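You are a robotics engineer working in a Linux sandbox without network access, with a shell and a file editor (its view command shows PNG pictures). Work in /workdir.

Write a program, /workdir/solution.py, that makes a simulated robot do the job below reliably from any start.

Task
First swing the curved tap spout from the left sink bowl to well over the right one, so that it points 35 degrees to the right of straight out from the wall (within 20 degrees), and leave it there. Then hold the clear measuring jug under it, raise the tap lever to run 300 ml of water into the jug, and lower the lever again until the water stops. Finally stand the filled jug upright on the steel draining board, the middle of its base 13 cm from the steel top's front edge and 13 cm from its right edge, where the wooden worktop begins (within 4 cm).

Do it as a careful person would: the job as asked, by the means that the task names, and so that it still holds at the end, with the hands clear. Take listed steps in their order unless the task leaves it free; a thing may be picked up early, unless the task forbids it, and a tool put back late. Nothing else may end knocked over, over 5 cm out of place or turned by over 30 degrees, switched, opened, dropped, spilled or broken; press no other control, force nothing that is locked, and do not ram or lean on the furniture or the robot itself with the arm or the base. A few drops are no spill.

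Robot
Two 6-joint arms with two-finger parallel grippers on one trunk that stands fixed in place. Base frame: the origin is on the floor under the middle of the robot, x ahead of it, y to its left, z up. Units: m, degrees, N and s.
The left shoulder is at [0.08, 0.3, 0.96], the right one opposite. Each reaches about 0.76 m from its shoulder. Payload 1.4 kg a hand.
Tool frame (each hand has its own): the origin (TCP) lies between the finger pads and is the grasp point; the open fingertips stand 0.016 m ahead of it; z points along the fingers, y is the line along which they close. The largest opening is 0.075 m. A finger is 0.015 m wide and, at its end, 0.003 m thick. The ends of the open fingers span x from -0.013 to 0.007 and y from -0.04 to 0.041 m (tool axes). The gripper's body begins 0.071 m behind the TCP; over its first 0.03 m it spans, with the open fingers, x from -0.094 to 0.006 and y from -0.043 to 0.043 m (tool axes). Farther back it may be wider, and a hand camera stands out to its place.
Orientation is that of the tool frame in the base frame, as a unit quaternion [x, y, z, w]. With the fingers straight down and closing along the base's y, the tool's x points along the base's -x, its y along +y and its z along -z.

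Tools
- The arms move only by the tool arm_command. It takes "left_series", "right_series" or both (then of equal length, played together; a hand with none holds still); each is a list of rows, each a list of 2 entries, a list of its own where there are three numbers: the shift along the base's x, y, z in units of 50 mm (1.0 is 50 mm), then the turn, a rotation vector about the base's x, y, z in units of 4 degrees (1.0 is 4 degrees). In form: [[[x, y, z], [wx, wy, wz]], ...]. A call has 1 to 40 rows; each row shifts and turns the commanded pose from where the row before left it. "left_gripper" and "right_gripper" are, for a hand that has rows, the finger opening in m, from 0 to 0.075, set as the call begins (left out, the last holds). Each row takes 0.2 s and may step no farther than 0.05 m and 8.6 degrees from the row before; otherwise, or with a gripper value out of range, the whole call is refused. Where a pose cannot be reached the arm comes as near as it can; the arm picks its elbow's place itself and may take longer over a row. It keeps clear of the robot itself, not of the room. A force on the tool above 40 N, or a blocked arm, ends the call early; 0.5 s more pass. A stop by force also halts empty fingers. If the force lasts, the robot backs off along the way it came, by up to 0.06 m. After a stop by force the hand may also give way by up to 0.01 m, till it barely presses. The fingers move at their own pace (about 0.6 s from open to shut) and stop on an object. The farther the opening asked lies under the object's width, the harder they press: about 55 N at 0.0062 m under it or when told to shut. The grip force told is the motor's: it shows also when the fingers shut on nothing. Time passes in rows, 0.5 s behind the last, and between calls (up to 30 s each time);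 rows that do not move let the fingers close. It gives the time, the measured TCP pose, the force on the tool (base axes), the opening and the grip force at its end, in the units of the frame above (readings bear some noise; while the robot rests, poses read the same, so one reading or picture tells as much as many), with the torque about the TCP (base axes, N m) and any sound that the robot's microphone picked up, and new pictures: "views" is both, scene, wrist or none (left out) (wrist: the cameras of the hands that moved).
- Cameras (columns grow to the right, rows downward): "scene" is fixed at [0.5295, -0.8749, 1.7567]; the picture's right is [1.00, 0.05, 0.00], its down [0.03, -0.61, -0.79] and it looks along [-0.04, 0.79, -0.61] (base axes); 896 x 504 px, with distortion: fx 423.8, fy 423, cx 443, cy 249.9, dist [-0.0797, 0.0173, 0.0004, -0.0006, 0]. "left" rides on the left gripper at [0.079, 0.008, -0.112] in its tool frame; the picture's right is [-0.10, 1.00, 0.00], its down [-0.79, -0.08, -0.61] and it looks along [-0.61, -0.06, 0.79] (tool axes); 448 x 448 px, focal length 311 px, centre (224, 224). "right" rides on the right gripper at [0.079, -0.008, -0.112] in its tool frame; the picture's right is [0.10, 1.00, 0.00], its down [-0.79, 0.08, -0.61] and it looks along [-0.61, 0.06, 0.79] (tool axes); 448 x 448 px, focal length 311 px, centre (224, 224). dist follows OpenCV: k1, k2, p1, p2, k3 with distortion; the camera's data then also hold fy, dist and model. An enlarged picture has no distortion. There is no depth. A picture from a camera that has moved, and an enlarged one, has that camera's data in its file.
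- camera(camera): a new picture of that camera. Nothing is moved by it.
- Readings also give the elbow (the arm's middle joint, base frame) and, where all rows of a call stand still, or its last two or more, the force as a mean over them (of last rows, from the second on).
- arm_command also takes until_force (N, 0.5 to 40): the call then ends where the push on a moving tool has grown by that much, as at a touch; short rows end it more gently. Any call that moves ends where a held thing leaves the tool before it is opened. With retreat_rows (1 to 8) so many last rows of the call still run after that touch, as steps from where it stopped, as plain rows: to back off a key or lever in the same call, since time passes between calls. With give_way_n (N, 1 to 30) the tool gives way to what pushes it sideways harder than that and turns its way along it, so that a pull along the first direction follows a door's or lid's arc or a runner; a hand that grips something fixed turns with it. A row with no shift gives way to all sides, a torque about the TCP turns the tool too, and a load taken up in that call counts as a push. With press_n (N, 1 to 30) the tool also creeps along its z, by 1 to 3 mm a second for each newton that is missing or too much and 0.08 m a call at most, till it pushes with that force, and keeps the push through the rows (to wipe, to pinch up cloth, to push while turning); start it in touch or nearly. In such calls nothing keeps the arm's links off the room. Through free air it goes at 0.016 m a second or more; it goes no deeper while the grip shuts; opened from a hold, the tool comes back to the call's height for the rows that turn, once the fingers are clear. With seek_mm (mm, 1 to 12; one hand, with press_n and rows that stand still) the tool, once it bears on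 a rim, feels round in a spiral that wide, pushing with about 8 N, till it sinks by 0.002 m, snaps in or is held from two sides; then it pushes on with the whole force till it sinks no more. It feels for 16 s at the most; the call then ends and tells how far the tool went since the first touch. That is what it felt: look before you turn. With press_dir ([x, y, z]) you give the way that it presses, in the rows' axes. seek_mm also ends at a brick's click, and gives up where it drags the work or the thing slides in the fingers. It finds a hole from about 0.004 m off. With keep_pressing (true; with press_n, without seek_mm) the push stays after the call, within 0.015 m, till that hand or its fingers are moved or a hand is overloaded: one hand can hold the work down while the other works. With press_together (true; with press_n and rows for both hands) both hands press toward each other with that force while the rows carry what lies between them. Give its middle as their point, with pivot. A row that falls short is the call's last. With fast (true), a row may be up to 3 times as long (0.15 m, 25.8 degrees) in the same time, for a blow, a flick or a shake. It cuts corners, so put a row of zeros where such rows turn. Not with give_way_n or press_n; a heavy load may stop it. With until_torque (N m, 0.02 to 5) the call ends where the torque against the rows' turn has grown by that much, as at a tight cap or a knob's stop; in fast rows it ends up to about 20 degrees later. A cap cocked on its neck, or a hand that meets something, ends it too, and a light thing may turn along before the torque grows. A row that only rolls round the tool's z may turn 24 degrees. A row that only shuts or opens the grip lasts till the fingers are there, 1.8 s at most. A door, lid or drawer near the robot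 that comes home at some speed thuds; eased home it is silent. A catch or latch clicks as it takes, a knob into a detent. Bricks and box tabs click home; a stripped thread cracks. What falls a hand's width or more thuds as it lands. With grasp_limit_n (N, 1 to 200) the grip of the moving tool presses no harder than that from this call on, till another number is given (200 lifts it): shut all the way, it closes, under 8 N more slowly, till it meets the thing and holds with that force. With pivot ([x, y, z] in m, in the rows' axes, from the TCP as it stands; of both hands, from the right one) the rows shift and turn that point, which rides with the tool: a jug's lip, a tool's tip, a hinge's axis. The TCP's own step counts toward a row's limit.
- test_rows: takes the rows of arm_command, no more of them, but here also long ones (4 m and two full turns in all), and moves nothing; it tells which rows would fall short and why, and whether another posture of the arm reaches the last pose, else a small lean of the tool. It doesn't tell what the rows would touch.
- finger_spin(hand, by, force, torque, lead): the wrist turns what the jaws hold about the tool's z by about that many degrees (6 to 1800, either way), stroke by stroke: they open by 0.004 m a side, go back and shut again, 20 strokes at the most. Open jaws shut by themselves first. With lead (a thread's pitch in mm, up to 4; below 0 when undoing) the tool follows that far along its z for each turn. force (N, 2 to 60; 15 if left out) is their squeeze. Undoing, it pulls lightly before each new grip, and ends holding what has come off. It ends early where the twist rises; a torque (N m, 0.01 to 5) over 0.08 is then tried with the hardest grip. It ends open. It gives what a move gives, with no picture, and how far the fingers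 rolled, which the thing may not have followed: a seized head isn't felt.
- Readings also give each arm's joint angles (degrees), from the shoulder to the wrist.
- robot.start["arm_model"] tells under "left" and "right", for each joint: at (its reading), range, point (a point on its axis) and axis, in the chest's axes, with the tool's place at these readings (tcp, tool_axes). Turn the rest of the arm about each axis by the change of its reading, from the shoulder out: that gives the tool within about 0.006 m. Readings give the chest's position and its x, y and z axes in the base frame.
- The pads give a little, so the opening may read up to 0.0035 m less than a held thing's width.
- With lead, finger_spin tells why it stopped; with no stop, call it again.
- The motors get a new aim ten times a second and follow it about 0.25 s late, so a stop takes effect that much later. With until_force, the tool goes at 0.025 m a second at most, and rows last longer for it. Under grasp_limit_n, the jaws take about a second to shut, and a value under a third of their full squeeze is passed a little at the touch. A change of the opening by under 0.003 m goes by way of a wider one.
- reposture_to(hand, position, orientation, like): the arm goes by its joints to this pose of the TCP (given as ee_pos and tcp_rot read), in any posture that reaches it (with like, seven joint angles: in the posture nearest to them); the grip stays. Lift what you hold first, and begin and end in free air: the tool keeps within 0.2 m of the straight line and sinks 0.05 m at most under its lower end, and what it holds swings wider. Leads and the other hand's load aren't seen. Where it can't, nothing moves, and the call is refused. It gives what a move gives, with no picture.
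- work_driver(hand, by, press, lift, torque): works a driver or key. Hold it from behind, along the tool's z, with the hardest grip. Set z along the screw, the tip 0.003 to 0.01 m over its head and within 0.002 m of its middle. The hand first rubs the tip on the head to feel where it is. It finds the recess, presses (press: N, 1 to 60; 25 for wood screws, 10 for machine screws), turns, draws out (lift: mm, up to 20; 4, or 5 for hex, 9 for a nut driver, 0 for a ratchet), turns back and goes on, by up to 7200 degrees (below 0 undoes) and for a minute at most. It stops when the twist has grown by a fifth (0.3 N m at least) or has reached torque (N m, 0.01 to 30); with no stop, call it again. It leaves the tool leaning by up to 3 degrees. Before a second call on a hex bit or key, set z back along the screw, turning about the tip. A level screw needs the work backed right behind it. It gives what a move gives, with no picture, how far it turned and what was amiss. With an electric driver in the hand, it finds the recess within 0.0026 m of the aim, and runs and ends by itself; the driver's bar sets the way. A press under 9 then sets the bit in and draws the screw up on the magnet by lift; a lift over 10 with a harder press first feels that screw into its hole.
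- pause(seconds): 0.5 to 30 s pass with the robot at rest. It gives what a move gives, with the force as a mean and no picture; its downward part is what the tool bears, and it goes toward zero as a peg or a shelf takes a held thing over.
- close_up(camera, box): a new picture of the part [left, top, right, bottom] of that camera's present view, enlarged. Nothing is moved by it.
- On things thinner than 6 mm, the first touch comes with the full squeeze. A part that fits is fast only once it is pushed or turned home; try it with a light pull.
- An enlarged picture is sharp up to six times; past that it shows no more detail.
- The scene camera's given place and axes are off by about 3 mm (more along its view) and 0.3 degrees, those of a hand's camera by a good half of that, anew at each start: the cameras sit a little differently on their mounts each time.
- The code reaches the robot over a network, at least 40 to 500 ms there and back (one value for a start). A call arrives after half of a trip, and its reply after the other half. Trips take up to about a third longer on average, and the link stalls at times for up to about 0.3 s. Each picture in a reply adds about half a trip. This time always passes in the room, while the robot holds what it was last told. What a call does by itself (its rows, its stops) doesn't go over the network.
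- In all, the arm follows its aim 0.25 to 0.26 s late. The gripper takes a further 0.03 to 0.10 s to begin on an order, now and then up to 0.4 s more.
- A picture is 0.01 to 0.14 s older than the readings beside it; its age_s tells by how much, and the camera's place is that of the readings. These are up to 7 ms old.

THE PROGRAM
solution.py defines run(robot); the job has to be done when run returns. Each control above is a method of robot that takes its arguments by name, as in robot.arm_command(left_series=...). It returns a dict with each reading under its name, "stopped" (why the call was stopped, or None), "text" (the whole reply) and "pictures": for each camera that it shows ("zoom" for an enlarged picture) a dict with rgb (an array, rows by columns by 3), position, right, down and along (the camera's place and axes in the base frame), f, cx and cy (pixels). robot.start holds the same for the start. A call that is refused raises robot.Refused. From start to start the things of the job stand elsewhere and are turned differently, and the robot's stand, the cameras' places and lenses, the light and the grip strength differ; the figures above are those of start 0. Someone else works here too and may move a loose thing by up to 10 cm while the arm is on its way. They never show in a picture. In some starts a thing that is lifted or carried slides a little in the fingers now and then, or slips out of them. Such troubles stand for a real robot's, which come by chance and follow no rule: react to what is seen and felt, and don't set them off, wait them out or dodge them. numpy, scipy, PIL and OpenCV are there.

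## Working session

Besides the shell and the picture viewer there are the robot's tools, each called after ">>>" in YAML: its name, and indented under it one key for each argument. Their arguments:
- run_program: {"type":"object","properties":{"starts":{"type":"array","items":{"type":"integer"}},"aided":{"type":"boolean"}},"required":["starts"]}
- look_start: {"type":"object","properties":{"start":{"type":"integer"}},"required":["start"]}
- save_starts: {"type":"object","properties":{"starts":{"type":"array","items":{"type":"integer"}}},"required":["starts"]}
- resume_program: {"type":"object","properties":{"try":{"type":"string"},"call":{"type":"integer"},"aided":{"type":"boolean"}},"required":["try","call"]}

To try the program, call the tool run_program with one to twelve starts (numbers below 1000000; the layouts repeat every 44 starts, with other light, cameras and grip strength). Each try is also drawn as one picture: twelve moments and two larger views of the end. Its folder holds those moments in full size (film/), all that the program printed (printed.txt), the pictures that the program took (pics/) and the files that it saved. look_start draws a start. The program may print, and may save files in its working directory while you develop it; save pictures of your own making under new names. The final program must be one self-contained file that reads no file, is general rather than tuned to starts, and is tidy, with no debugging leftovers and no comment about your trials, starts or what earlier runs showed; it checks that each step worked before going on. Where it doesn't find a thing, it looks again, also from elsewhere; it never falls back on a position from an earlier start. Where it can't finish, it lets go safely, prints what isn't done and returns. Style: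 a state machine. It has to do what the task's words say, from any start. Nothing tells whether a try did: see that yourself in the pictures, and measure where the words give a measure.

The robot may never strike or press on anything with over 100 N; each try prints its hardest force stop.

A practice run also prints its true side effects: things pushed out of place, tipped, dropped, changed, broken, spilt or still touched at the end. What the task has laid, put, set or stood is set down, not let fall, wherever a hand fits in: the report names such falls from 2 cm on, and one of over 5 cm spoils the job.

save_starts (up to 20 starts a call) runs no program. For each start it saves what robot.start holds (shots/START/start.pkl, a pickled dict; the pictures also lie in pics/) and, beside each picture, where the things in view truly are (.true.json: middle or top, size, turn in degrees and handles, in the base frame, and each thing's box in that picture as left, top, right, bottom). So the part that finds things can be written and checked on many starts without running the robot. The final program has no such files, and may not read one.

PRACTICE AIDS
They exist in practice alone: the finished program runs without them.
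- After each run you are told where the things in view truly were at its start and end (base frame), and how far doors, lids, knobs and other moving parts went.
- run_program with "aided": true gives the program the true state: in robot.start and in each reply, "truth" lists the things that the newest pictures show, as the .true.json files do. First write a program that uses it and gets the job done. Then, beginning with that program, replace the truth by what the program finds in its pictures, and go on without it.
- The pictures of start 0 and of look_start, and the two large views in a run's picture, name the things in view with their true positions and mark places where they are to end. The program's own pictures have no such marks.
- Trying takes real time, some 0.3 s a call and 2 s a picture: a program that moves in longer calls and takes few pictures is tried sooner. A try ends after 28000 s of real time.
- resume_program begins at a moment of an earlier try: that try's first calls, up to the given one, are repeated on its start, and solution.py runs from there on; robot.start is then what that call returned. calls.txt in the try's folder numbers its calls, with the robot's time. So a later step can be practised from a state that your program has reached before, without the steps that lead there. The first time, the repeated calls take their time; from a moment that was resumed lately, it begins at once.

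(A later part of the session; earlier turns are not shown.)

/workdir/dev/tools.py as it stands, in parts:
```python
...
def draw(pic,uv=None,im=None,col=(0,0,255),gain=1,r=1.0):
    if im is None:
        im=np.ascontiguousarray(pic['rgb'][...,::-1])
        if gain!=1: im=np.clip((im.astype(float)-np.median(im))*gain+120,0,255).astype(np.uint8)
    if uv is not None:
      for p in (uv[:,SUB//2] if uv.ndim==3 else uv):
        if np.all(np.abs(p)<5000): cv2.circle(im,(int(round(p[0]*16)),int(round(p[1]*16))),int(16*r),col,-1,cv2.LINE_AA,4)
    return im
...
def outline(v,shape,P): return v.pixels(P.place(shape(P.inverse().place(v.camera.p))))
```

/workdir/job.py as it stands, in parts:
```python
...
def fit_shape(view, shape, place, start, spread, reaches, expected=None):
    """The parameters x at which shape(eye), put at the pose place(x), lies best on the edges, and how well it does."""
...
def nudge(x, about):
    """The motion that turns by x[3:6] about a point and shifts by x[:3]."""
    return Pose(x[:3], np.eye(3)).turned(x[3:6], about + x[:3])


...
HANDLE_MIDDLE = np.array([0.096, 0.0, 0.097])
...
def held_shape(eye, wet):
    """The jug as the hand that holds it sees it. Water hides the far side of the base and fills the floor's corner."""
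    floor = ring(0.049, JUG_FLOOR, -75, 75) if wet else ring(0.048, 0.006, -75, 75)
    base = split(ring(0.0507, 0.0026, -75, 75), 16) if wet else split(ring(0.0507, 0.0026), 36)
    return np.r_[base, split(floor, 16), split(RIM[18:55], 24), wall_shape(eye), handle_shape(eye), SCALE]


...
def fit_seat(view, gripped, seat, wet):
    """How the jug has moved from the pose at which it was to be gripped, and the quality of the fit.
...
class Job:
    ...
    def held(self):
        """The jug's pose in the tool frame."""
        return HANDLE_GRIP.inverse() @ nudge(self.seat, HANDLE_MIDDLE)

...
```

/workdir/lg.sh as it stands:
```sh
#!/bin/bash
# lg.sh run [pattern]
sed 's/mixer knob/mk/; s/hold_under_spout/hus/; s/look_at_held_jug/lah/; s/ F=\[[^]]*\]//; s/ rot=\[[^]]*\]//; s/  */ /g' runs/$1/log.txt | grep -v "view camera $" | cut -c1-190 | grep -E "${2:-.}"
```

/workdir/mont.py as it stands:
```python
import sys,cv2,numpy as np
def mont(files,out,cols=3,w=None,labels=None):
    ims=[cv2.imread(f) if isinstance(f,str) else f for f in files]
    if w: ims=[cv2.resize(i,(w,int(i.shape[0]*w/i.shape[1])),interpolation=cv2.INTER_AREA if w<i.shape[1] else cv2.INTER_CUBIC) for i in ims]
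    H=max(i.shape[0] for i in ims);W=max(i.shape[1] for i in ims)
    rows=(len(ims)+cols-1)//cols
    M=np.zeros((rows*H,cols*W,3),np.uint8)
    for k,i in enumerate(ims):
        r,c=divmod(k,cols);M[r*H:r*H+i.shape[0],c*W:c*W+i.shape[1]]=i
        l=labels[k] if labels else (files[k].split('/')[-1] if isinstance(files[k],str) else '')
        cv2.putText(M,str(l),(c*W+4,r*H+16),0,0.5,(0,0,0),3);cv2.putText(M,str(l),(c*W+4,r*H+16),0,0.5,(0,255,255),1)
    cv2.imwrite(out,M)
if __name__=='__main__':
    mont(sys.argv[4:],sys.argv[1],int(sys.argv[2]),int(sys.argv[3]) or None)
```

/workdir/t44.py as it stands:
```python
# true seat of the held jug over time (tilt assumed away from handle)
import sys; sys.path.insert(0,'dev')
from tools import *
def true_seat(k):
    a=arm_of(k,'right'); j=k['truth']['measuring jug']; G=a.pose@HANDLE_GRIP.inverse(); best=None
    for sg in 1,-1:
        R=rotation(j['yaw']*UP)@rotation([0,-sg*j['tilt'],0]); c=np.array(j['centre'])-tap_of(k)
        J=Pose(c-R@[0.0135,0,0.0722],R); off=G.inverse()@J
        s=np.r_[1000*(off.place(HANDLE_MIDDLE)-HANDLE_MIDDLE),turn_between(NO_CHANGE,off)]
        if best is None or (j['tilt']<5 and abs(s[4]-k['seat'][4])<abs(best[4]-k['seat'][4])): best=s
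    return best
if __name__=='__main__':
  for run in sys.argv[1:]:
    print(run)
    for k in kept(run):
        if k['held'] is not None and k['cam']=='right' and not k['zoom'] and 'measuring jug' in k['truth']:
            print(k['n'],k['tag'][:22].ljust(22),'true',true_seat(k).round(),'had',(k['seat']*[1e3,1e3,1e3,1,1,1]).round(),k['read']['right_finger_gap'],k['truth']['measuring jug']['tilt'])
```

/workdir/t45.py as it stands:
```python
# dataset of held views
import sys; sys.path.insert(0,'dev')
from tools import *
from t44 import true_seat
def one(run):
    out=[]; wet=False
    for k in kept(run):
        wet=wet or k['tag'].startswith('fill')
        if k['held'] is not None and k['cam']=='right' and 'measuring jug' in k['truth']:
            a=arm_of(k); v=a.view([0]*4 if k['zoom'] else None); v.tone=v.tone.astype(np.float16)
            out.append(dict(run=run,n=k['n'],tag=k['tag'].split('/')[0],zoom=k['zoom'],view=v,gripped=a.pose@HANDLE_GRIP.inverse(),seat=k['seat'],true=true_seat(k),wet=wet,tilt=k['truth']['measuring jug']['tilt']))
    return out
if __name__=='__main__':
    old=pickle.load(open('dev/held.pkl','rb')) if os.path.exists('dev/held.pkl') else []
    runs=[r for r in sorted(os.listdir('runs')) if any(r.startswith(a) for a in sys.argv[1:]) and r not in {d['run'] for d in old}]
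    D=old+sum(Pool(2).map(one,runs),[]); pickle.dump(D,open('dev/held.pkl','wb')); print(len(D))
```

```bash
cd /workdir && ./lg.sh 044_start49 | sed -n '95,230p' | cut -c1-170; ls runs | tail -40 | tr '\n' ' '; cat dev/tools.py; df -h . | tail -1; free -g
```

```text
#56 hus/see_held_jug/look/view camera TRUE jug [-0.121 -0.091] yaw -154.0 tilt 2 foot 0.914 spout 35.2 lever 0.0 mk 0.0
 > look right 0.24 [-1. 2. -1.] [-0.2 0. 0.1]
 > seat 0.2 [-5.9 0.6 -3.9 -0.1 2. -0.7]
 > under 3.0 0.0034287136806265476
#57 t=136.2 grip_lever/swing l at=[-0.232 0.108 1.098] err=[-3 -2 2] dq=[-0.5 0.3 0.2 0. ] gap=0.05 
#58 t=138.4 grip_lever/glide l at=[-0.155 0.091 1.056] err=[-4 -1 0] dq=[-0.8 0.4 1.1 -0.1] gap=0.05 
#59 grip_lever/look/view camera TRUE jug [-0.12 -0.091] yaw -154.0 tilt 2 foot 0.914 spout 35.2 lever 0.0 mk 0.0
 > look left 0.29 [ 1. 0. -1.] [0. 0.1 0. ]
#60 t=141.2 grip_lever/glide l at=[-0.067 0.072 1.031] err=[-4 -1 6] dq=[-1.1 1. -0.4 0. ] gap=0.05 
#61 grip_lever/look/view camera TRUE jug [-0.12 -0.091] yaw -154.0 tilt 2 foot 0.914 spout 35.2 lever 0.0 mk 0.0
 > look left 0.27 [-0. -0. -0.] [ 0. 0.2 -0.1]
#62 t=146.8 grip_lever/glide l at=[0.002 0.057 1.024] err=[-3 -1 8] dq=[-1.6 1.8 -0.8 -0.1] gap=0.05 
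#63 grip_lever/look/view camera TRUE jug [-0.12 -0.091] yaw -154.0 tilt 2 foot 0.914 spout 35.2 lever 0.0 mk 0.0
 > look left 0.2 [-1. 1. -1.] [ 0.3 0.5 -0.1]
#64 t=150.5 grip_lever/settle l at=[0.006 0.057 1.016] err=[-2 -1 9] dq=[-1.1 0.7 -0.1 -0.3] gap=0.05 
 > pin [ 0.3 0.4 -5.7]
#65 t=152.2 grip_lever/set_grip l at=[0.006 0.058 1.016] err=[-2 0 8] dq=[-1.1 0.7 0.1 0.1] gap=0.0086 
#66 t=153.9 fill/turn_lever l at=[0.008 0.077 1.014] err=[0 0 9] dq=[-0.5 -0.3 -0.4 0. ] gap=0.0086 
#67 t=155.9 fill/turn_lever l at=[0.006 0.056 1.015] err=[-1 0 8] dq=[-0.9 0.8 -0.7 0.1] gap=0.0087 
 > dosed 92 1.0
#68 fill/see_water pause 
#69 fill/see_water/view camera TRUE jug [-0.121 -0.093] yaw -154.0 tilt 2 foot 0.91 spout 35.2 lever -0.0 mk -0.9
 > seat 0.24 [-6.2 0.3 -3.4 0.3 1.8 -0.2]
#70 fill/see_water/view close_up TRUE jug [-0.121 -0.093] yaw -154.0 tilt 2 foot 0.91 spout 35.2 lever -0.0 mk -0.9
 > seat 0.24 [-7.1 1. -1.6 0.2 0.6 0.2]
 > water 97.0 0.6 expected 92
#71 t=164.5 fill/turn_lever l at=[0.006 0.056 1.016] err=[-1 0 9] dq=[-0.9 0.6 -0.6 0.5] gap=0.0086 
 > dosed 213 1.04
#72 fill/see_water pause 
#73 fill/see_water/view camera TRUE jug [-0.127 -0.095] yaw -154.0 tilt 5 foot 0.888 spout 35.2 lever -0.0 mk -0.9
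 > seat 0.24 [-7.2 0.8 -2.4 0.4 0.6 -0.1]
#74 fill/see_water/view close_up TRUE jug [-0.127 -0.095] yaw -154.0 tilt 5 foot 0.888 spout 35.2 lever -0.0 mk -0.9
 > seat 0.25 [-6.9 0.9 -1.1 0.4 0.1 -0. ]
 > water 227.93680000767037 0.55 expected 224
#75 t=171.7 fill/turn_lever l at=[0.006 0.057 1.016] err=[-1 1 9] dq=[-0.9 0.6 -0.6 0.5] gap=0.0086 
 > dosed 274 1.06
#76 fill/see_water pause 
#77 fill/see_water/view camera TRUE jug [-0.138 -0.101] yaw -154.0 tilt 22 foot 0.84 spout 35.2 lever -0.0 mk -0.8
 > seat 0.17 [ -9.3 0.8 -1.6 0.5 -14.5 0.2]
#78 fill/see_water pause 
#79 fill/see_water/view camera TRUE jug [-0.138 -0.101] yaw -154.0 tilt 23 foot 0.84 spout 35.2 lever -0.0 mk -0.8
 > seat 0.17 [ -9.3 0.8 -1.6 0.5 -14.5 0.2]
#80 t=178.5 leave_lever/turn_lever l at=[0.006 0.056 1.016] err=[-1 0 9] dq=[-1. 0.9 -0.8 0.5] gap=0.0086 
#81 t=180.2 leave_lever/set_grip l at=[0.006 0.057 1.015] err=[-1 1 8] dq=[-0.9 0.7 -0.5 0.4] gap=0.0499 
#82 t=185.9 leave_lever/glide l at=[-0.063 0.072 1.014] err=[ 0 -1 -12] dq=[ 0.8 0.1 0.3 -0. ] gap=0.0499 
#83 t=189.3 leave_lever/glide l at=[-0.227 0.108 1.095] err=[ 3 -2 -1] dq=[ 0.7 -0.4 -0.6 -0.2] gap=0.0499 
#84 leave_lever/see_water pause 
#85 leave_lever/see_water/view camera TRUE jug [-0.138 -0.102] yaw -154.0 tilt 23 foot 0.837 spout 35.2 lever -0.0 mk -0.8
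 > seat 0.16 [-11.4 0.4 1.6 0.3 -16. -0.3]
#86 leave_lever/see_water pause 
#87 leave_lever/see_water/view camera TRUE jug [-0.138 -0.102] yaw -154.0 tilt 23 foot 0.837 spout 35.2 lever -0.0 mk -0.8
 > seat 0.17 [-11.4 0.4 1.6 0.3 -16. -0.3]
#88 t=198.9 leave_lever/swing l at=[-0.409 0.279 1.159] err=[ 1 0 -5] dq=[ 0.1 0.9 -0.5 -0.2] gap=0.0499 
#89 hus/see_held_jug/look/view camera TRUE jug [-0.138 -0.102] yaw -154.0 tilt 23 foot 0.836 spout 35.2 lever -0.0 mk -0.8
 > look right 0.24 [ 0. 0. -1.] [-0.1 0.2 -0. ]
 > seat 0.17 [-11.8 0.2 1.8 0.1 -16.1 -0.4]
#90 stand_jug/see_held_jug/look/view camera TRUE jug [-0.138 -0.102] yaw -154.0 tilt 23 foot 0.836 spout 35.2 lever -0.0 mk -0.8
 > look right 0.24 [-0. 0. -0.] [ 0. 0. -0.]
 > seat 0.17 [-12.1 0.3 2. 0.2 -16.4 -0.3]
#91 t=208.9 stand_jug/carry/sweep r at=[-0.372 -0.528 1.062] err=[-12 9 -36] dq=[0.8 1.9 5.2 1.3] gap=0.0191 
#92 stand_jug/see_held_jug/look/view camera TRUE jug [-0.331 -0.568] yaw 135.0 tilt 26 foot 0.921 spout 35.2 lever -0.0 mk -0.8
 > look right 0.27 [ 1. -1. 4.] [ 0.2 -0.7 0.1]
 > seat 0.17 [-10.6 0.4 -0.6 0.5 -17.5 -0.5]
#93 t=210.9 stand_jug/carry/glide r at=[-0.368 -0.532 1.057] err=[-12 8 -32] dq=[0.8 1.1 5.7 1.1] gap=0.0191 
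#94 t=219.7 stand_jug/glide r at=[-0.387 -0.513 1.01 ] err=[ -5 3 -21] dq=[1.1 0.1 4.3 0.7] gap=0.0191 
#95 t=228.4 stand_jug/glide r at=[-0.402 -0.497 0.985] err=[ 1 0 -1] dq=[-0.2 -0.8 2.3 0.2] gap=0.0191 
#96 t=229.9 stand_jug/glide r at=[-0.403 -0.495 0.983] err=[ 1 1 -1] dq=[ 0.2 -0.2 0.6 0.1] gap=0.0191 
#97 t=231.6 let_go/set_grip r at=[-0.402 -0.495 0.985] err=[1 1 2] dq=[ 0.1 -0.2 -0.2 -0. ] gap=0.075 
#98 t=240.2 let_go/glide r at=[-0.439 -0.46 1.061] err=[-1 1 -1] dq=[-0.2 0.3 -0. -0.3] gap=0.075 
#99 t=242.6 inspect_jug/swing r at=[-0.499 -0.482 1.128] err=[ 1 0 -2] dq=[ 0.4 0.1 -0. -1. ] gap=0.075 
#100 inspect_jug/see_jug/look/view camera TRUE jug [-0.356 -0.547] yaw 134.0 tilt 0 foot 0.897 spout 35.2 lever -0.0 mk -0.8
 > look right 0.34 [ 0. 1. -0.] [ 0.2 -0.9 -0.3]
#101 inspect_jug/see_jug/view close_up TRUE jug [-0.356 -0.547] yaw 134.0 tilt 0 foot 0.897 spout 35.2 lever -0.0 mk -0.8
 > see jug 0.24 [-0.354 -0.549 0.897] 134
#102 t=246.1 take_jug/swing r at=[-0.439 -0.463 1.064] err=[-1 1 2] dq=[-0.1 -0.5 0.7 0.2] gap=0.075 
#103 take_jug/see_jug/look/view camera TRUE jug [-0.356 -0.547] yaw 134.0 tilt 0 foot 0.897 spout 35.2 lever -0.0 mk -0.8
 > look right 0.34 [-3. -0. 2.] [-0. 0.2 -0.2]
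#104 take_jug/see_jug/view close_up TRUE jug [-0.356 -0.547] yaw 134.0 tilt 0 foot 0.897 spout 35.2 lever -0.0 mk -0.8
 > see jug 0.22 [-0.357 -0.547 0.899] 134
#105 t=252.9 take_jug/glide r at=[-0.401 -0.499 0.981] err=[2 2 3] dq=[ 0.1 -1. 1.4 -0.2] gap=0.075 
#106 t=254.6 take_jug/set_grip r at=[-0.402 -0.5 0.979] err=[1 1 1] dq=[-0. -0.4 0.6 -0. ] gap=0.0185 
#107 take_jug/see_held_jug/look/view camera TRUE jug [-0.353 -0.55 ] yaw 134.0 tilt 0 foot 0.897 spout 35.2 lever -0.0 mk -0.8
 > look right 0.25 [ 1. -1. -0.] [-0. 0.1 0.1]
 > seat 0.2 [-3.8 0.6 -2.7 0.2 0.8 -0.1]
#108 t=259.6 take_jug/carry/glide r at=[-0.389 -0.511 1.036] err=[-13 7 -32] dq=[0.7 2. 4.5 0.8] gap=0.0202 
#109 take_jug/see_water pause 
#110 take_jug/see_water/view camera TRUE jug [-0.352 -0.553] yaw 132.0 tilt 19 foot 0.887 spout 35.2 lever -0.0 mk -0.8
 > seat 0.1 [-2.1 -0.1 -3.2 -0.2 -0.2 -2.1]
#111 take_jug/see_water/view close_up TRUE jug [-0.352 -0.553] yaw 132.0 tilt 19 foot 0.887 spout 35.2 lever -0.0 mk -0.8
 > seat 0.1 [-1.6 -0.2 -3.6 -0.6 -0.2 -2.1]
 > water 282.31680001534073 0.23 expected 292
#112 take_jug/see_water pause 
#113 take_jug/see_water/view camera TRUE jug [-0.352 -0.553] yaw 132.0 tilt 19 foot 0.887 spout 35.2 lever -0.0 mk -0.8
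 > seat 0.12 [-1.1 0.7 -3.6 0.3 0.2 -1.6]
#114 take_jug/see_water/view close_up TRUE jug [-0.352 -0.553] yaw 132.0 tilt 19 foot 0.887 spout 35.2 lever -0.0 mk -0.8
 > seat 0.12 [-0.5 0.7 -5.8 0.4 1.5 -1.8]
 > water 276.9368000076704 0.2 expected 292
#115 hus/see_held_jug/look/view camera TRUE jug [-0.352 -0.553] yaw 132.0 tilt 19 foot 0.887 spout 35.2 lever -0.0 mk -0.8
 > look right 0.3 [ 1. 0. -2.] [0.1 0.2 0.2]
 > seat 0.12 [-2.4 -0.4 -5.5 -0.3 1.2 -2.1]
 > under 495.0 0.5258719401493197
#116 t=273.8 hus/carry/glide r at=[-0.289 -0.169 1.052] err=[-15 -9 -46] dq=[ 1.1 2.3 5.6 -0.4] gap=0.0202 
#117 hus/see_held_jug/look/view camera TRUE jug [-0.236 -0.15 ] yaw -156.0 tilt 21 foot 0.899 spout 35.2 lever -0.0 mk -0.8
 > look right 0.21 [ 2. -1. -3.] [-0.5 0.5 -0.3]
 > seat 0.08 [-1.5 -0.1 -4.7 0.2 -0.9 -1.8]
 > under 115.0 0.1116538099054398
#118 t=278.6 hus/carry/glide r at=[-0.188 -0.125 1.021] err=[-15 -6 -49] dq=[ 1.6 1.3 6.5 -0.4] gap=0.0202 
#119 t=279.7 hus/carry/settle r at=[-0.188 -0.125 1.018] err=[-16 -4 -42] dq=[ 1.2 1. 6.3 -0.7] gap=0.0202 
#120 t=280.8 hus/carry/settle r at=[-0.188 -0.125 1.013] err=[-16 -3 -41] dq=[ 1.4 0.6 6.5 -0.6] gap=0.0202 
#121 hus/see_held_jug/look/view camera TRUE jug [-0.137 -0.101] yaw -155.0 tilt 21 foot 0.861 spout 35.2 lever -0.0 mk -0.8
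 > look right 0.23 [-1. 1. -1.] [-0.4 -0.1 0.1]
 > seat 0.08 [-6.7 1.1 -7.7 0.5 -1.9 -0.5]
 > under 2.0 0.0033109881389037903
#122 t=285.6 grip_lever/swing l at=[-0.231 0.111 1.101] err=[-1 2 5] dq=[-0.6 -0.2 0.5 0.1] gap=0.0499 
#123 t=287.9 grip_lever/glide l at=[-0.155 0.094 1.054] err=[-4 1 -2] dq=[-0.8 1. 0.4 -0.1] gap=0.0499 
#124 grip_lever/look/view camera TRUE jug [-0.137 -0.102] yaw -155.0 tilt 21 foot 0.86 spout 35.2 lever -0.0 mk -0.8
 > look left 0.29 [-0. 1. 3.] [-0.2 -0.4 0.4]
#125 t=290.6 grip_lever/glide l at=[-0.066 0.075 1.031] err=[-2 2 5] dq=[-0.9 1.1 -0.9 0.1] gap=0.0499 
#126 grip_lever/look/view camera TRUE jug [-0.137 -0.102] yaw -155.0 tilt 21 foot 0.86 spout 35.2 lever -0.0 mk -0.8
 > look left 0.26 [ 1. -1. -2.] [-0. -0. -0.1]
#127 t=296.2 grip_lever/glide l at=[0.003 0.058 1.023] err=[-2 1 7] dq=[-1.1 1.1 -0.6 -0.2] gap=0.0499 
#128 grip_lever/look/view camera TRUE jug [-0.137 -0.102] yaw -155.0 tilt 21 foot 0.859 spout 35.2 lever -0.0 mk -0.8
 > look left 0.19 [ 1. 0. -1.] [-0. -0. 0.1]
#129 t=299.8 grip_lever/settle l at=[0.005 0.059 1.016] err=[-1 2 8] dq=[-1.2 1.3 -0.7 -0.2] gap=0.0499 
 > pin [ 0.2 -1.9 -5. ]
#130 t=301.6 grip_lever/set_grip l at=[0.005 0.058 1.017] err=[-1 2 8] dq=[-1.2 0.9 -0.3 0. ] gap=0.0092 
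#131 fill/see_water pause 
#132 fill/see_water/view camera TRUE jug [-0.137 -0.102] yaw -155.0 tilt 21 foot 0.859 spout 35.2 lever -0.0 mk -0.8
 > seat 0.1 [ 1.4 -0. -5.4 -0.6 0.3 -2.4]
#133 fill/see_water pause 
#134 fill/see_water/view camera TRUE jug [-0.137 -0.102] yaw -155.0 tilt 21 foot 0.859 spout 35.2 lever -0.0 mk -0.8
 > seat 0.08 [-7.5 1. -8. 0.2 -2.4 -0.5]
#135 t=309.5 fill/turn_lever l at=[0.006 0.057 1.017] err=[0 3 9] dq=[-1. 0.9 -0.9 -0.1] gap=0.0092 
 > dosed 286 1.06
#136 fill/see_water pause 
#137 fill/see_water/view camera TRUE jug [-0.137 -0.103] yaw -155.0 tilt 21 foot 0.858 spout 35.2 lever -0.0 mk -2.0
036_start8 037_start34 037_start35 037_start36 037_start37 037_start38 037_start39 037_start40 037_start41 037_start42 037_start43 038_start100 038_start101 038_start102 038_start103 040_start102 040_start43 040_start45 040_start50 040_start56 040_start65 040_start67 040_start71 041_start1 041_start45 042_start1 043_start1 043_start89 044_start44 044_start46 044_start47 044_start48 044_start49 044_start51 044_start52 044_start53 044_start54 044_start55 044_start57 044_start58 import os; os.environ['OMP_NUM_THREADS']='1'; os.environ['OPENBLAS_NUM_THREADS']='1'
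import sys; sys.path.insert(0,'/workdir')
from job import *
from mont import mont
import pickle,glob,time
from multiprocessing import Pool
cv2.setNumThreads(1)
np.set_printoptions(suppress=True,linewidth=200)
def draw(pic,uv=None,im=None,col=(0,0,255),gain=1,r=1.0):
    if im is None:
        im=np.ascontiguousarray(pic['rgb'][...,::-1])
        if gain!=1: im=np.clip((im.astype(float)-np.median(im))*gain+120,0,255).astype(np.uint8)
    if uv is not None:
      for p in (uv[:,SUB//2] if uv.ndim==3 else uv):
        if np.all(np.abs(p)<5000): cv2.circle(im,(int(round(p[0]*16)),int(round(p[1]*16))),int(16*r),col,-1,cv2.LINE_AA,4)
    return im
def kept(run):
    K=pickle.load(open(f'/workdir/runs/{run}/kept.pkl','rb'))
    for k in K:
        if 'png' in k['pic']: k['pic']['rgb']=cv2.imdecode(k['pic'].pop('png'),1)
    return K
def arm_of(k,side=None):
    side=side or k['cam']; a=Arm(Fake(k),side,np.zeros(3)); a.mount,a.offsets=k['arms'][side]; return a
class Fake:
    def __init__(s,k): s.set(k); s.arms=[]
    def set(s,k): s.readings=k['read']; s.pic=k['pic']
    def call(s,*a,**k): return {'pictures':{'left':s.pic,'right':s.pic,'zoom':s.pic}}
def tap_of(k): return np.array(k['truth']['tap spout']['pivot'])*[1,1,0]
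def jug_of(k):
    j=k['truth']['measuring jug']; return upright(np.array([*j['centre'][:2],0.897])-0.0135*heading(j['yaw'])-tap_of(k),j['yaw'])
def outline(v,shape,P): return v.pixels(P.place(shape(P.inverse().place(v.camera.p))))
/dev/vda        252G  3.3G   78G   4% /
               total        used        free      shared  buff/cache   available
Mem:               3           0           3           0           0           3
Swap:              0           0           0
```

```bash
cd /workdir && time python3 t45.py 044 040 037 036 035 && ls -la dev/held.pkl
```

```text
678
-rw-r--r-- 1 agent agent 953112494 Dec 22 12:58 dev/held.pkl
real	0m8.942s
user	0m10.942s
sys	0m4.258s
```

```bash
cd /workdir && cat > t53.py <<'E'
# seat fit eval; prints only slid cases / errors
import sys; sys.path.insert(0,'dev')
from tools import *
D=[d for d in pickle.load(open('dev/held.pkl','rb')) if not d['zoom']]
pickle.dump(D,open('dev/heldw.pkl','wb')); print(len(D))
S=np.array([1e3,1e3,1e3,1,1,1])
for d in D:
    t=d['true']
    if t[2]<-12 or t[4]<-7: print(d['run'][4:],d['n'],d['tag'][:6],'W' if d['wet'] else ' ','had',(d['seat']*S)[[0,2,4,5]].round(),'true',t[[0,2,4,5]].round(),d['tilt'])
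E
python3 t53.py; ./lg.sh 044_start49 | sed -n '1,95p' | grep -E "seat|set_grip|carry" | cut -c1-150
```

```text
498
start12 43 hold_u   had [-4. -6.  1. -0.] true [ -5. -14.  -9.  -1.] 10
start12 44 stand_   had [ -7. -17.  -7.  -1.] true [ -6. -13.  -9.  -1.] 10
start12 46 stand_   had [ -6. -17.  -7.  -1.] true [ -7. -13.  -9.  -1.] 2
start12 63 hold_u   had [-5. -6.  1. -1.] true [ -1. -14.   1.  -1.] 1
start12 100 stand_ W had [-6. -5.  0. -0.] true [-7. -2. -7.  0.] 18
start28 86 stand_ W had [-8.  0. -5. -1.] true [-11.   2. -13.   1.] 23
start29 31 hold_u   had [-6. -6.  2.  1.] true [ -7. -14. -13.  -2.] 14
start29 35 hold_u   had [-6. -6.  2.  1.] true [ -6. -13. -16.  -0.] 18
start29 36 stand_   had [ -4. -19. -12.   1.] true [ -5. -12. -16.  -0.] 18
start29 39 stand_   had [ -3. -19. -12.   1.] true [ -4. -11. -25.   1.] 15
start32 62 hold_u   had [-4. -0.  1. -0.] true [ -6. -11.  -8.   1.] 9
start32 63 stand_   had [ -5. -10.  -7.   1.] true [-6. -9. -8.  0.] 9
start33 52 hold_u   had [-5. -6.  1. -0.] true [ -3. -15.  -6.   1.] 7
start33 53 stand_   had [ -6. -17.  -5.   1.] true [ -5. -14.  -6.   1.] 7
start33 55 stand_   had [ -6. -16.  -5.   1.] true [ -5. -20. -19.   2.] 14
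start35 65 hold_u   had [-3. -5.  2.  0.] true [ -6.   7. -10.  -2.] 5
start40 84 stand_ W had [-8. -3.  1. -0.] true [ -8.   3. -13.   1.] 22
start45 68 hold_u   had [-5. -7.  2.  3.] true [ -3. -18.   4.   1.] 4
start65 86 fill W had [-12.   0.  -5.   0.] true [-12.   2.  -8.  -0.] 14
start65 93 leave_ W had [-12.  -0.  -7.  -0.] true [-12.   1.  -9.  -0.] 15
start65 96 stand_ W had [-13.  -0.  -8.  -0.] true [-12.   1.  -9.   0.] 15
start65 98 stand_ W had [-13.  -1.  -8.   0.] true [-12.   4.  -9.   0.] 19
start67 47 hold_u   had [-10.  -0.   1.   0.] true [ -9. -15.   4.   0.] 4
start67 68 fill W had [-13.  -1.  -5.  -1.] true [-13.  -2.  -9.  -1.] 9
start67 72 fill W had [-14.  -1.  -9.  -1.] true [-13.  -1. -10.  -1.] 11
start67 79 leave_ W had [-14.  -1.  -9.  -1.] true [-13.  -2. -10.  -1.] 12
start67 82 stand_ W had [-15.  -1. -10.  -1.] true [-13.  -2. -10.  -1.] 12
start67 85 stand_ W had [-15.  -0. -10.  -1.] true [-15.   5. -10.  -0.] 20
start71 79 fill W had [-9. -4.  1.  1.] true [ -6. -14.   0.  -0.] 1
start71 87 fill W had [-9. -4.  1.  1.] true [ -6. -13.  -1.  -0.] 4
start71 94 leave_ W had [-9. -4.  1.  1.] true [ -8. -13.  -2.  -0.] 5
start71 97 stand_ W had [-10.  -4.   1.   1.] true [ -7. -12.  -2.  -0.] 5
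start49 31 hold_u   had [-3. -4.  2. -1.] true [ -7.  -5. -11.   0.] 12
start49 33 hold_u   had [-5. -4. -9. -1.] true [ -7.  -3. -14.   1.] 5
start49 34 stand_   had [ -9.  -3. -13.  -0.] true [ -8.  -2. -14.   0.] 5
start49 36 stand_   had [ -9.  -3. -13.  -0.] true [ -8.   1. -13.   1.] 3
start49 77 fill W had [-7. -1.  0. -0.] true [ -9.  -1. -16.   0.] 22
start49 79 fill W had [ -9.  -2. -15.   0.] true [-10.   0. -17.   0.] 23
start49 85 leave_ W had [ -9.  -2. -15.   0.] true [-10.  -1. -16.   0.] 23
start49 87 leave_ W had [-11.   2. -16.  -0.] true [-10.  -1. -16.   0.] 23
start49 89 hold_u W had [-11.   2. -16.  -0.] true [-10.  -1. -16.   0.] 23
start49 90 stand_ W had [-12.   2. -16.  -0.] true [-10.   0. -16.   0.] 23
start49 92 stand_ W had [-12.   2. -16.  -0.] true [ -8.   3. -17.   1.] 26
start49 110 take_j W had [-4. -3.  1. -0.] true [ -4. -20. -11.  -2.] 19
start49 113 take_j W had [-2. -4. -0. -2.] true [ -4. -20. -11.  -2.] 19
start49 115 hold_u W had [-1. -6.  1. -2.] true [ -4. -20. -11.  -2.] 19
start49 117 hold_u W had [-2. -5.  1. -2.] true [ -7. -20. -12.  -2.] 21
start49 121 hold_u W had [-2. -5.  1. -2.] true [ -6. -19. -11.  -2.] 21
start49 132 fill W had [-2. -5.  1. -2.] true [ -6. -18. -11.  -2.] 21
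start49 134 fill W had [-2. -5.  1. -2.] true [ -6. -18. -11.  -2.] 21
start49 137 fill W had [-2. -5.  1. -2.] true [ -5. -19. -11.  -2.] 21
start49 139 fill W had [-2. -5.  1. -2.] true [ -6. -18. -11.  -2.] 21
start49 147 leave_ W had [-1. -5.  1. -3.] true [ -6. -19. -10.  -2.] 21
start49 149 leave_ W had [-1. -5.  1. -3.] true [ -6. -19. -10.  -2.] 21
start49 151 hold_u W had [-1. -5.  1. -3.] true [ -5. -19. -10.  -2.] 21
start49 161 fill W had [-1. -5.  1. -3.] true [ -6. -17. -11.  -2.] 22
start49 163 fill W had [-1. -5.  1. -3.] true [ -6. -17. -11.  -2.] 22
start49 169 leave_ W had [ -1. -16.  -5.  -3.] true [ -6. -17. -11.  -2.] 22
start49 171 leave_ W had [ -1. -17.  -6.  -3.] true [ -6. -17. -11.  -2.] 22
start49 173 hold_u W had [ -2. -17.  -6.  -3.] true [ -6. -18. -11.  -2.] 22
start49 174 stand_ W had [ -4. -17.  -9.  -3.] true [ -6. -18. -11.  -1.] 22
start49 176 stand_ W had [ -2. -12.  -8.  -3.] true [ -5. -15. -10.  -1.] 21
start51 56 fill W had [-10.   0.  -3.   0.] true [-10.  -0.  -7.   0.] 13
start51 67 leave_ W had [-10.  -0.  -6.   0.] true [-10.  -0.  -7.   0.] 14
start51 70 stand_ W had [-11.  -0.  -6.   0.] true [-10.  -1.  -7.   0.] 14
#26 t=60.8 take_jug/set_grip r at=[-0.387 -0.462 0.979] err=[1 0 1] dq=[ 0.2 -0.3 0.1 0. ] gap=0.0184 
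 > seat 0.21 [-3.8 1.1 -4.1 0.2 0.9 -0.6]
#28 t=63.8 take_jug/carry/glide r at=[-0.384 -0.464 1.012] err=[ -5 1 -17] dq=[0.9 0.9 1.9 0.6] gap=0.0184 
 > seat 0.2 [-3.4 0.6 -4.1 0.7 1.6 -0.6]
#30 t=70.9 hus/carry/glide r at=[-0.306 -0.177 1.021] err=[ -9 -5 -21] dq=[-0. 1.6 2.3 -1. ] gap=0.0186 
 > seat 0.18 [-5.3 -0.5 -4. 0.1 -8.9 -1. ]
#32 t=75.8 hus/carry/glide r at=[-0.184 -0.124 1.006] err=[ -8 -2 -24] dq=[ 0.1 1.4 3. -0.5] gap=0.0185 
 > seat 0.14 [ -8.7 0.3 -2.8 0.3 -13.1 -0.4]
 > seat 0.15 [ -8.7 0.5 -2.9 0.3 -13.1 -0.3]
#35 t=85.9 stand_jug/carry/sweep r at=[-0.4 -0.498 1.027] err=[ -3 3 -14] dq=[-0. 1.1 1.9 1. ] gap=0.0185 
 > seat 0.23 [ -6.4 0.5 -4.7 0.4 -12.8 0. ]
#37 t=88.3 stand_jug/carry/glide r at=[-0.398 -0.5 1.018] err=[ -3 2 -11] dq=[0.1 0. 3.1 0.8] gap=0.0185 
#39 t=94.4 let_go/set_grip r at=[-0.402 -0.498 0.987] err=[0 0 1] dq=[-0.1 -0. 0. 0.5] gap=0.0747 
#48 t=116.8 take_jug/set_grip r at=[-0.401 -0.502 0.977] err=[ 0 1 -1] dq=[-0.2 0.1 0.1 0.2] gap=0.0184 
 > seat 0.2 [-4.9 0.8 -2.8 0.1 1.4 0. ]
#50 t=119.9 take_jug/carry/glide r at=[-0.398 -0.503 1.01 ] err=[ -5 3 -19] dq=[1. 1.1 1.8 0.4] gap=0.0184 
 > seat 0.2 [-4.8 1.1 -2.8 0.1 1.4 0.2]
#52 t=127.1 hus/carry/glide r at=[-0.306 -0.179 1.019] err=[ -8 -7 -21] dq=[ 0. 1.6 2.3 -0.6] gap=0.0184 
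 > seat 0.21 [-5.7 -0. -3.4 -0.3 1.6 -1.1]
#54 t=132.6 hus/carry/glide r at=[-0.185 -0.123 1.004] err=[ -8 -1 -19] dq=[ 0.1 1.4 1.9 -0.4] gap=0.0184 
#55 t=133.8 hus/carry/settle r at=[-0.183 -0.124 1.001] err=[ -8 -1 -17] dq=[-0.1 1.4 1.7 -0.6] gap=0.0184 
```

```bash
cd /workdir && ./lg.sh 040_start71 | grep -E "seat|set_grip|carry|water [0-9]|dosed" | cut -c1-150; python3 t44.py 040_start71; cat runs/040_start71/printed.txt; ls runs/040_start71
```

```text
#28 t=87.6 turn_jug/set_grip r at=[-0.286 -0.583 1.029] err=[ 2 0 -4] dq=[ 0.9 -0.4 0. 0.5] gap=0.0044 
#32 t=96.7 turn_jug/set_grip r at=[-0.286 -0.563 1.028] err=[-2 0 -1] dq=[-0.2 0.5 -0.1 0.1] gap=0.045 
#45 t=130.4 turn_jug/set_grip r at=[-0.426 -0.626 1.03 ] err=[2 2 1] dq=[ 0.2 -0.4 -0.1 -0. ] gap=0.0036 
#49 t=141.7 turn_jug/set_grip r at=[-0.299 -0.578 1.03 ] err=[0 0 1] dq=[ 0.3 -0.8 0.9 -0. ] gap=0.0455 
#58 t=164.5 take_jug/set_grip r at=[-0.39 -0.515 0.98 ] err=[0 0 3] dq=[-0.4 -0.1 -0. 0.4] gap=0.0184 
 > seat 0.19 [-7.3 -0.4 -3.6 -0.2 0.8 1.1]
#60 t=168.6 take_jug/carry/glide r at=[-0.387 -0.511 1.011] err=[ -5 0 -18] dq=[1. 1.3 1. 0.7] gap=0.0184 
 > seat 0.18 [-8.7 0.6 -4.8 -0. 1.2 1.5]
#62 t=176.1 hus/carry/glide r at=[-0.277 -0.227 1.03 ] err=[ -4 -8 -16] dq=[-0.2 1.4 2. -0.2] gap=0.0184 
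 > seat 0.19 [-8.8 -0.2 -5. -0.2 1.2 1.2]
#64 t=183.6 hus/carry/glide r at=[-0.192 -0.152 0.985] err=[ -6 -4 -19] dq=[-0.7 2.7 1.2 -0.3] gap=0.0184 
#65 t=185.1 hus/carry/settle r at=[-0.192 -0.152 0.974] err=[ -7 -3 -19] dq=[-0.5 2.3 1.5 0.2] gap=0.0184 
 > seat 0.22 [-9. -0.3 -4. -0.3 1. 0.8]
#75 t=202.9 grip_lever/set_grip l at=[0.006 0.058 1.012] err=[-1 -2 5] dq=[-0.8 0.5 0.2 -0.1] gap=0.0088 
 > dosed 86 1.0
 > seat 0.21 [-8.4 -0.5 -4.9 -0.2 0.8 0.9]
 > seat 0.21 [-9.1 -0.3 -3.8 -0.2 0.5 0.9]
 > water 91.0 0.6 expected 86
 > dosed 208 1.04
 > seat 0.22 [-8.2 -0.3 -4.7 -0.2 0.9 1. ]
 > seat 0.21 [-9. -0.3 -3.7 -0. 0.7 1. ]
 > water 219.9368 0.59 expected 218
 > dosed 276 1.05
 > seat 0.22 [-8.1 -0.1 -6.4 -0.2 2. 1. ]
 > seat 0.2 [-9. -0. -3.7 -0.2 0.6 0.9]
 > water 295.8864 0.59 expected 292
#90 t=232.2 leave_lever/set_grip l at=[0.006 0.058 1.012] err=[-1 0 5] dq=[-0.5 0.3 -0.4 0. ] gap=0.0502 
 > seat 0.2 [-9.4 -0.6 -3.9 -0.4 0.5 0.8]
 > seat 0.2 [-9.8 -0.4 -3.9 -0.2 0.5 1. ]
 > water 296.8864 0.59 expected 296
 > seat 0.2 [-10. -0.5 -3.8 -0.5 0.4 0.7]
#98 t=259.7 stand_jug/carry/sweep r at=[-0.409 -0.534 1.038] err=[-12 2 -32] dq=[1.5 1.4 4.2 2.4] gap=0.0184 
 > seat 0.16 [-9.5 -0.9 -4. -0.6 0.8 0.8]
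#100 t=263.2 stand_jug/carry/glide r at=[-0.412 -0.536 1.025] err=[-15 0 -31] dq=[1.1 1.1 5.2 2.2] gap=0.0184 
#102 t=272.7 let_go/set_grip r at=[-0.428 -0.537 0.981] err=[ 0 -1 1] dq=[-0.2 -0.5 0.9 0.7] gap=0.0748 
040_start71
59 take_jug/see_held_jug/ true [-10.  -2.  -2.   0.  -0.   1.] had [-4.  0. -2.  0. -0.  0.] 0.0184 0
61 hold_under_spout/see_h true [-8.  1. -7. -0.  2.  0.] had [-7. -0. -4. -0.  1.  1.] 0.0184 1
63 hold_under_spout/see_h true [ -4.   2. -12.   0.   1.  -0.] had [-9.  1. -5. -0.  1.  1.] 0.0184 1
66 hold_under_spout/see_h true [ -7.  -1. -11.  -0.  -2.   1.] had [-9. -0. -5. -0.  1.  1.] 0.0184 0
79 fill/see_water/view    true [ -6.  -2. -14.  -0.   0.  -0.] had [-9. -0. -4. -0.  1.  1.] 0.0183 1
83 fill/see_water/view    true [ -7.  -2. -11.  -0.  -2.  -0.] had [-9. -0. -4. -0.  1.  1.] 0.0184 3
87 fill/see_water/view    true [ -6.  -1. -13.  -0.  -1.  -0.] had [-9. -0. -4. -0.  1.  1.] 0.0184 4
94 leave_lever/see_water/ true [ -8.  -1. -13.  -0.  -2.  -0.] had [-9. -0. -4. -0.  1.  1.] 0.0184 5
97 stand_jug/see_held_jug true [ -7.  -0. -12.  -0.  -2.  -0.] had [-10.  -0.  -4.  -0.   1.   1.] 0.0184 5
99 stand_jug/see_held_jug true [-8. -2. -3.  0. -0.  0.] had [-10.  -1.  -4.  -1.   0.   1.] 0.0184 10
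Done: the jug holds 297 ml.
calls.txt
film.png
kept.pkl
log.txt
printed.txt
solution.py
```

```bash
cd /workdir && cat > t54.py <<'E'
import sys; sys.path.insert(0,'dev')
from tools import *
D=[d for d in pickle.load(open('dev/heldw.pkl','rb')) if d['run']=='044_start49' and d['n']>=107]
S=np.array([1e3,1e3,1e3,1,1,1]); ims=[]
for d in D:
    v=d['view']; v.tone=v.tone.astype(np.float32); g=d['gripped']
    place=lambda x: g@nudge(x,HANDLE_MIDDLE)
    st=d['true']/S*[1,0,1,0,1,1]
    x,q=fit_shape(v,lambda e:held_shape(e,True),place,st,np.array([0.0015, 0.0005, 0.002, 0.4, 1.2, 1.5]),(14,5),st*[1,0,1,0,1,.5])
    x2,q2=fit_seat(v,g,d['seat'],True)
    print(d['n'],'true',d['true'].round(),'near',(x*S).round(),round(q,2),'fit',(x2*S).round(),round(q2,2))
    if d['n'] in (110,117,132,151,171,176):
        im=draw(dict(rgb=np.clip(v.tone**2-8,0,255).astype(np.uint8)),outline(v,lambda e:held_shape(e,True),place(x)),r=0.9); ims.append(im)
cv2.imwrite('v/a.png',np.vstack([np.hstack(ims[i:i+3]) for i in range(0,6,3)]))
E
python3 t54.py
```

```text
107 true [-5. -1. -0.  0.  0.  0.] near [-4.  1. -3.  0.  1. -0.] 0.2 fit [-4.  1. -3.  0.  1. -0.] 0.2
110 true [ -4.  -0. -20.   0. -11.  -2.] near [ -8.   1. -19.   2.  -9.  -1.] 0.16 fit [ -5.   1. -11.   1.   3.  -1.] 0.1
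113 true [ -4.  -0. -20.   0. -11.  -2.] near [ -8.   1. -19.   2.  -9.  -1.] 0.16 fit [-1.  1. -3.  0.  0. -2.] 0.11
115 true [ -4.  -0. -20.   0. -11.  -2.] near [ -8.   1. -19.   2.  -9.  -1.] 0.16 fit [-3. -1. -6. -1.  1. -2.] 0.11
117 true [ -7.   3. -20.  -0. -12.  -2.] near [ -8.   0. -17.   1.  -9.  -3.] 0.13 fit [-2.  0. -4.  0. -2. -2.] 0.07
121 true [ -6.  -1. -19.  -0. -11.  -2.] near [ -7.   1. -21.  -0. -11.  -4.] 0.08 fit [-7.  1. -8.  0. -2. -1.] 0.09
132 true [ -6.   0. -18.  -1. -11.  -2.] near [ -5.   0. -20.   1. -10.  -3.] 0.11 fit [ 1.  0. -5. -1.  0. -2.] 0.1
134 true [ -6.   0. -18.  -1. -11.  -2.] near [ -5.   0. -20.   1. -10.  -3.] 0.11 fit [-7.  1. -6.  0. -4. -1.] 0.08
137 true [ -5.   1. -19.  -1. -11.  -2.] near [ -7.   0. -21.   1.  -9.  -2.] 0.12 fit [ 0. -0. -5. -1.  1. -2.] 0.09
139 true [ -6.   1. -18.  -1. -11.  -2.] near [ -5.   0. -20.   1. -10.  -3.] 0.11 fit [ 1. -0. -4. -1.  0. -3.] 0.1
147 true [ -6.   1. -19.  -1. -10.  -2.] near [ -4.   0. -17.   1.  -9.  -3.] 0.12 fit [ 1. -0. -4. -1.  0. -2.] 0.09
149 true [ -6.   1. -19.  -1. -10.  -2.] near [ -6.   0. -20.   0. -11.  -3.] 0.1 fit [ 1. -1. -5. -1.  1. -3.] 0.1
151 true [ -5.   1. -19.  -1. -10.  -2.] near [ -5.  -0. -19.   0. -11.  -3.] 0.1 fit [ 2. -0. -4. -1.  0. -2.] 0.1
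161 true [ -6.   2. -17.  -1. -11.  -2.] near [ -5.   0. -18.   1. -11.  -2.] 0.11 fit [-7.  1. -7.  0. -2. -0.] 0.1
163 true [ -6.   2. -17.  -1. -11.  -2.] near [ -6.   0. -18.   1. -11.  -2.] 0.11 fit [ 0.  0. -6. -0. -1. -2.] 0.09
169 true [ -6.   2. -17.  -1. -11.  -2.] near [ -5.   0. -15.   0. -11.  -3.] 0.11 fit [ -1.   0. -17.  -0.  -6.  -3.] 0.12
171 true [ -6.   2. -17.  -1. -11.  -2.] near [ -4.  -0. -19.   1. -10.  -3.] 0.12 fit [ -3.  -0. -11.   0.  -8.  -3.] 0.12
173 true [ -6.   2. -18.  -1. -11.  -2.] near [ -5.   0. -19.   1. -10.  -3.] 0.11 fit [ -2.   0. -17.   0.  -6.  -3.] 0.12
174 true [ -6.   2. -18.  -1. -11.  -1.] near [ -4.  -0. -19.   1. -10.  -3.] 0.12 fit [ -4.  -0. -18.   0.  -9.  -3.] 0.11
176 true [ -5.  -1. -15.   1. -10.  -1.] near [ -4.   1. -18.   1. -10.  -1.] 0.2 fit [ -4.   1. -21.   1.  -9.  -1.] 0.2
190 true [-7.  0. -2.  0.  0.  0.] near [-5.  1. -7.  0.  2. -0.] 0.22 fit [-4.  1. -7.  0.  2. -0.] 0.21
193 true [-7.  1. -4.  0.  0.  1.] near [-5.  0. -7.  0.  2. -0.] 0.23 fit [-5.  0. -7.  0.  2. -0.] 0.23
195 true [-7.  1. -4.  0.  0.  1.] near [-6.  0. -7.  0.  2. -0.] 0.22 fit [-5.  0. -7.  0.  2. -0.] 0.22
197 true [-9.  4. -3.  1.  1.  0.] near [-5.  1. -7.  0.  2. -0.] 0.19 fit [-4.  1. -7.  0.  2. -0.] 0.19
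```

View /workdir/v/a.png

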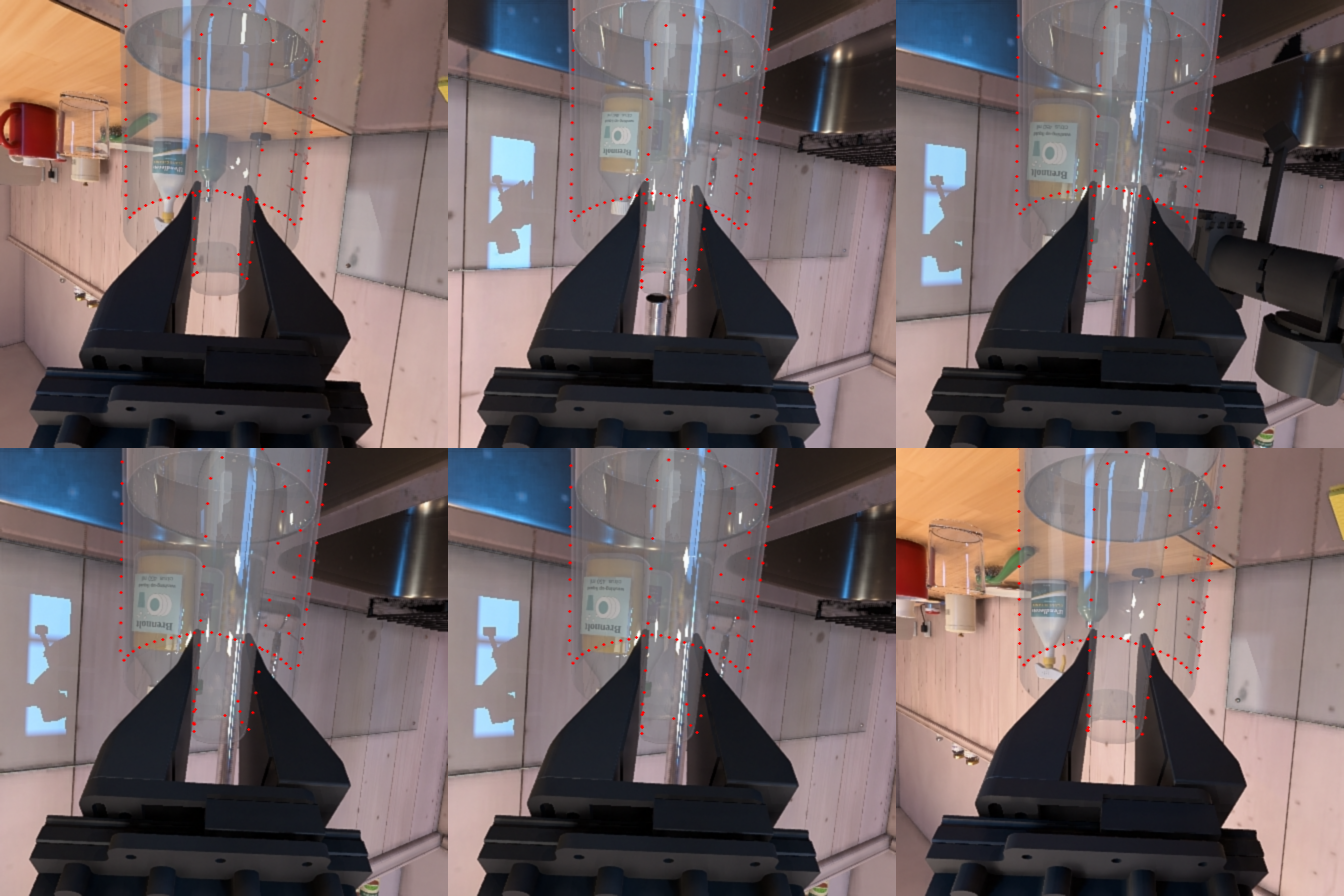

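```bash
cd /workdir && cat dev/harness.py; cat ed.py
```

```text
import os; os.environ['OMP_NUM_THREADS']='1'; os.environ['OPENBLAS_NUM_THREADS']='1'
import sys,pickle,time,traceback
sys.path.insert(0,'/workdir')
import numpy as np, job
from job import *
cv2.setNumThreads(1); np.set_printoptions(suppress=True,linewidth=200)
def where(depth=2):
    fr=sys._getframe(depth); names=[]
    while fr and fr.f_code.co_name!='run':
        if fr.f_code.co_name not in('call','follow','trace','move','<lambda>','<module>','<genexpr>','wrapped'): names.append(fr.f_code.co_name)
        fr=fr.f_back
    return '/'.join(names[::-1])
class Proxy:
    """logs every call; hides the truth from the program"""
    limit=420
    def __init__(s,robot):
        s.r=robot; s.start=robot.start; s.Refused=robot.Refused; s.f=open('log.txt','w'); s.n=0; s.truth={}; s.job=None; s.kept=[]; s.note(robot.start); s.t0=time.time(); s.read={}
    def log(s,*a): print(*a,file=s.f,flush=True)
    def note(s,r):
        for t in r.get('truth',[]) or []: s.truth[t['name']]=t
    def tr(s):
        T=s.truth
        if 'measuring jug' not in T or 'tap spout' not in T: return ''
        j=T['measuring jug']; o=np.array(T['tap spout']['pivot']); p=np.array(j['centre'])-o-0.0135*heading(j['yaw'])
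        return f"TRUE jug {p[:2].round(3)} yaw {j.get('yaw')} tilt {j.get('tilt')} foot {j.get('foot_top_z',[0])[0]} "+' '.join(f"{k[4:]} {v.get('now')}" for k,v in T.items() if k.startswith('tap'))
    def __getattr__(s,name):
        def call(**k):
            if s.n>s.limit or time.time()-s.t0>2400: s.log('HARNESS LIMIT'); raise SystemExit('harness limit')
            try: r=getattr(s.r,name)(**k)
            except s.Refused as e: s.log('REFUSED',name,e); raise
            s.n+=1; s.note(r); tag=where(); J=s.job
            if 'left_ee_pos' in r: s.read={a:b for a,b in r.items() if a.startswith(('left_','right_'))}
            if name=='arm_command':
                for h in('left','right'):
                    if h+'_series' in k:
                        arm=[a for a in(J.tap_arm,J.jug_arm) if a.side==h][0]; aim=chain(arm.told)[0].shifted(MOUNT[h])
                        for sh,tu in k[h+'_series']: aim=Pose(aim.p+0.05*np.array(sh),rotation(4*np.array(tu))@aim.R)
                        P=Pose(np.array(r[h+'_ee_pos']),Rotation.from_quat(r[h+'_tcp_rot']).as_matrix()); K=arm.pose_at(joints_for(P.shifted(-MOUNT[h])))
                        extra={a:b for a,b in r.items() if not a.startswith(('left_','right_','chest')) and 'allow a turn' not in a and a not in('text','pictures','truth','t','stopped','stops so far')}
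                        s.log(f"#{s.n} t={r['t']:.1f} {tag} {h[0]} at={np.round(K.p,3)} err={np.round((P.p-aim.p)*1000).astype(int)} dq={np.round(joints_for(P.shifted(-MOUNT[h]))-joints_for(aim.shifted(-MOUNT[h])),1)[1:5]} F={r[h+'_wrist_force']} gap={r[h+'_finger_gap']}",r['stopped'] or '',extra or '')
            else:
                s.log(f"#{s.n} {tag} {name}",s.tr() if 'pictures' in r and r['pictures'] else '')
                for cam,pic in (r.get('pictures') or {}).items():
                    pic=dict(pic); pic['png']=cv2.imencode('.png',pic.pop('rgb'))[1]
                    st={a.side:(a.mount,a.offsets) for a in(getattr(J,'tap_arm',None),getattr(J,'jug_arm',None)) if a}
                    s.kept.append(dict(tag=tag,cam=k.get('camera'),zoom=cam=='zoom',pic=pic,truth=dict(s.truth),read=s.read,n=s.n,arms=st,held=J.held if J.seat is not None else None,seat=J.seat,jug=getattr(J,'jug',None),volume=getattr(J,'volume',None),to_sink=getattr(J,'to_sink',None)))
            return r
        return call
def run(robot,cls=Job):
    p=Proxy(robot); j=p.job=cls(p); j.note=lambda *a:p.log('     >',*a)
    try: j.run()
    except Exception: p.log(traceback.format_exc()); print(traceback.format_exc()[-300:])
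    finally: pickle.dump(p.kept,open('kept.pkl','wb')); p.log('real',round(time.time()-p.t0),'cpu',round(time.process_time()))
class Edit:
    def __init__(s,name): s.f='/workdir/src/'+name; s.s=open(s.f).read()
    def __call__(s,a,b):
        assert s.s.count(a)==1,(s.s.count(a),a)
        s.s=s.s.replace(a,b); open(s.f,'w').write(s.s)
```

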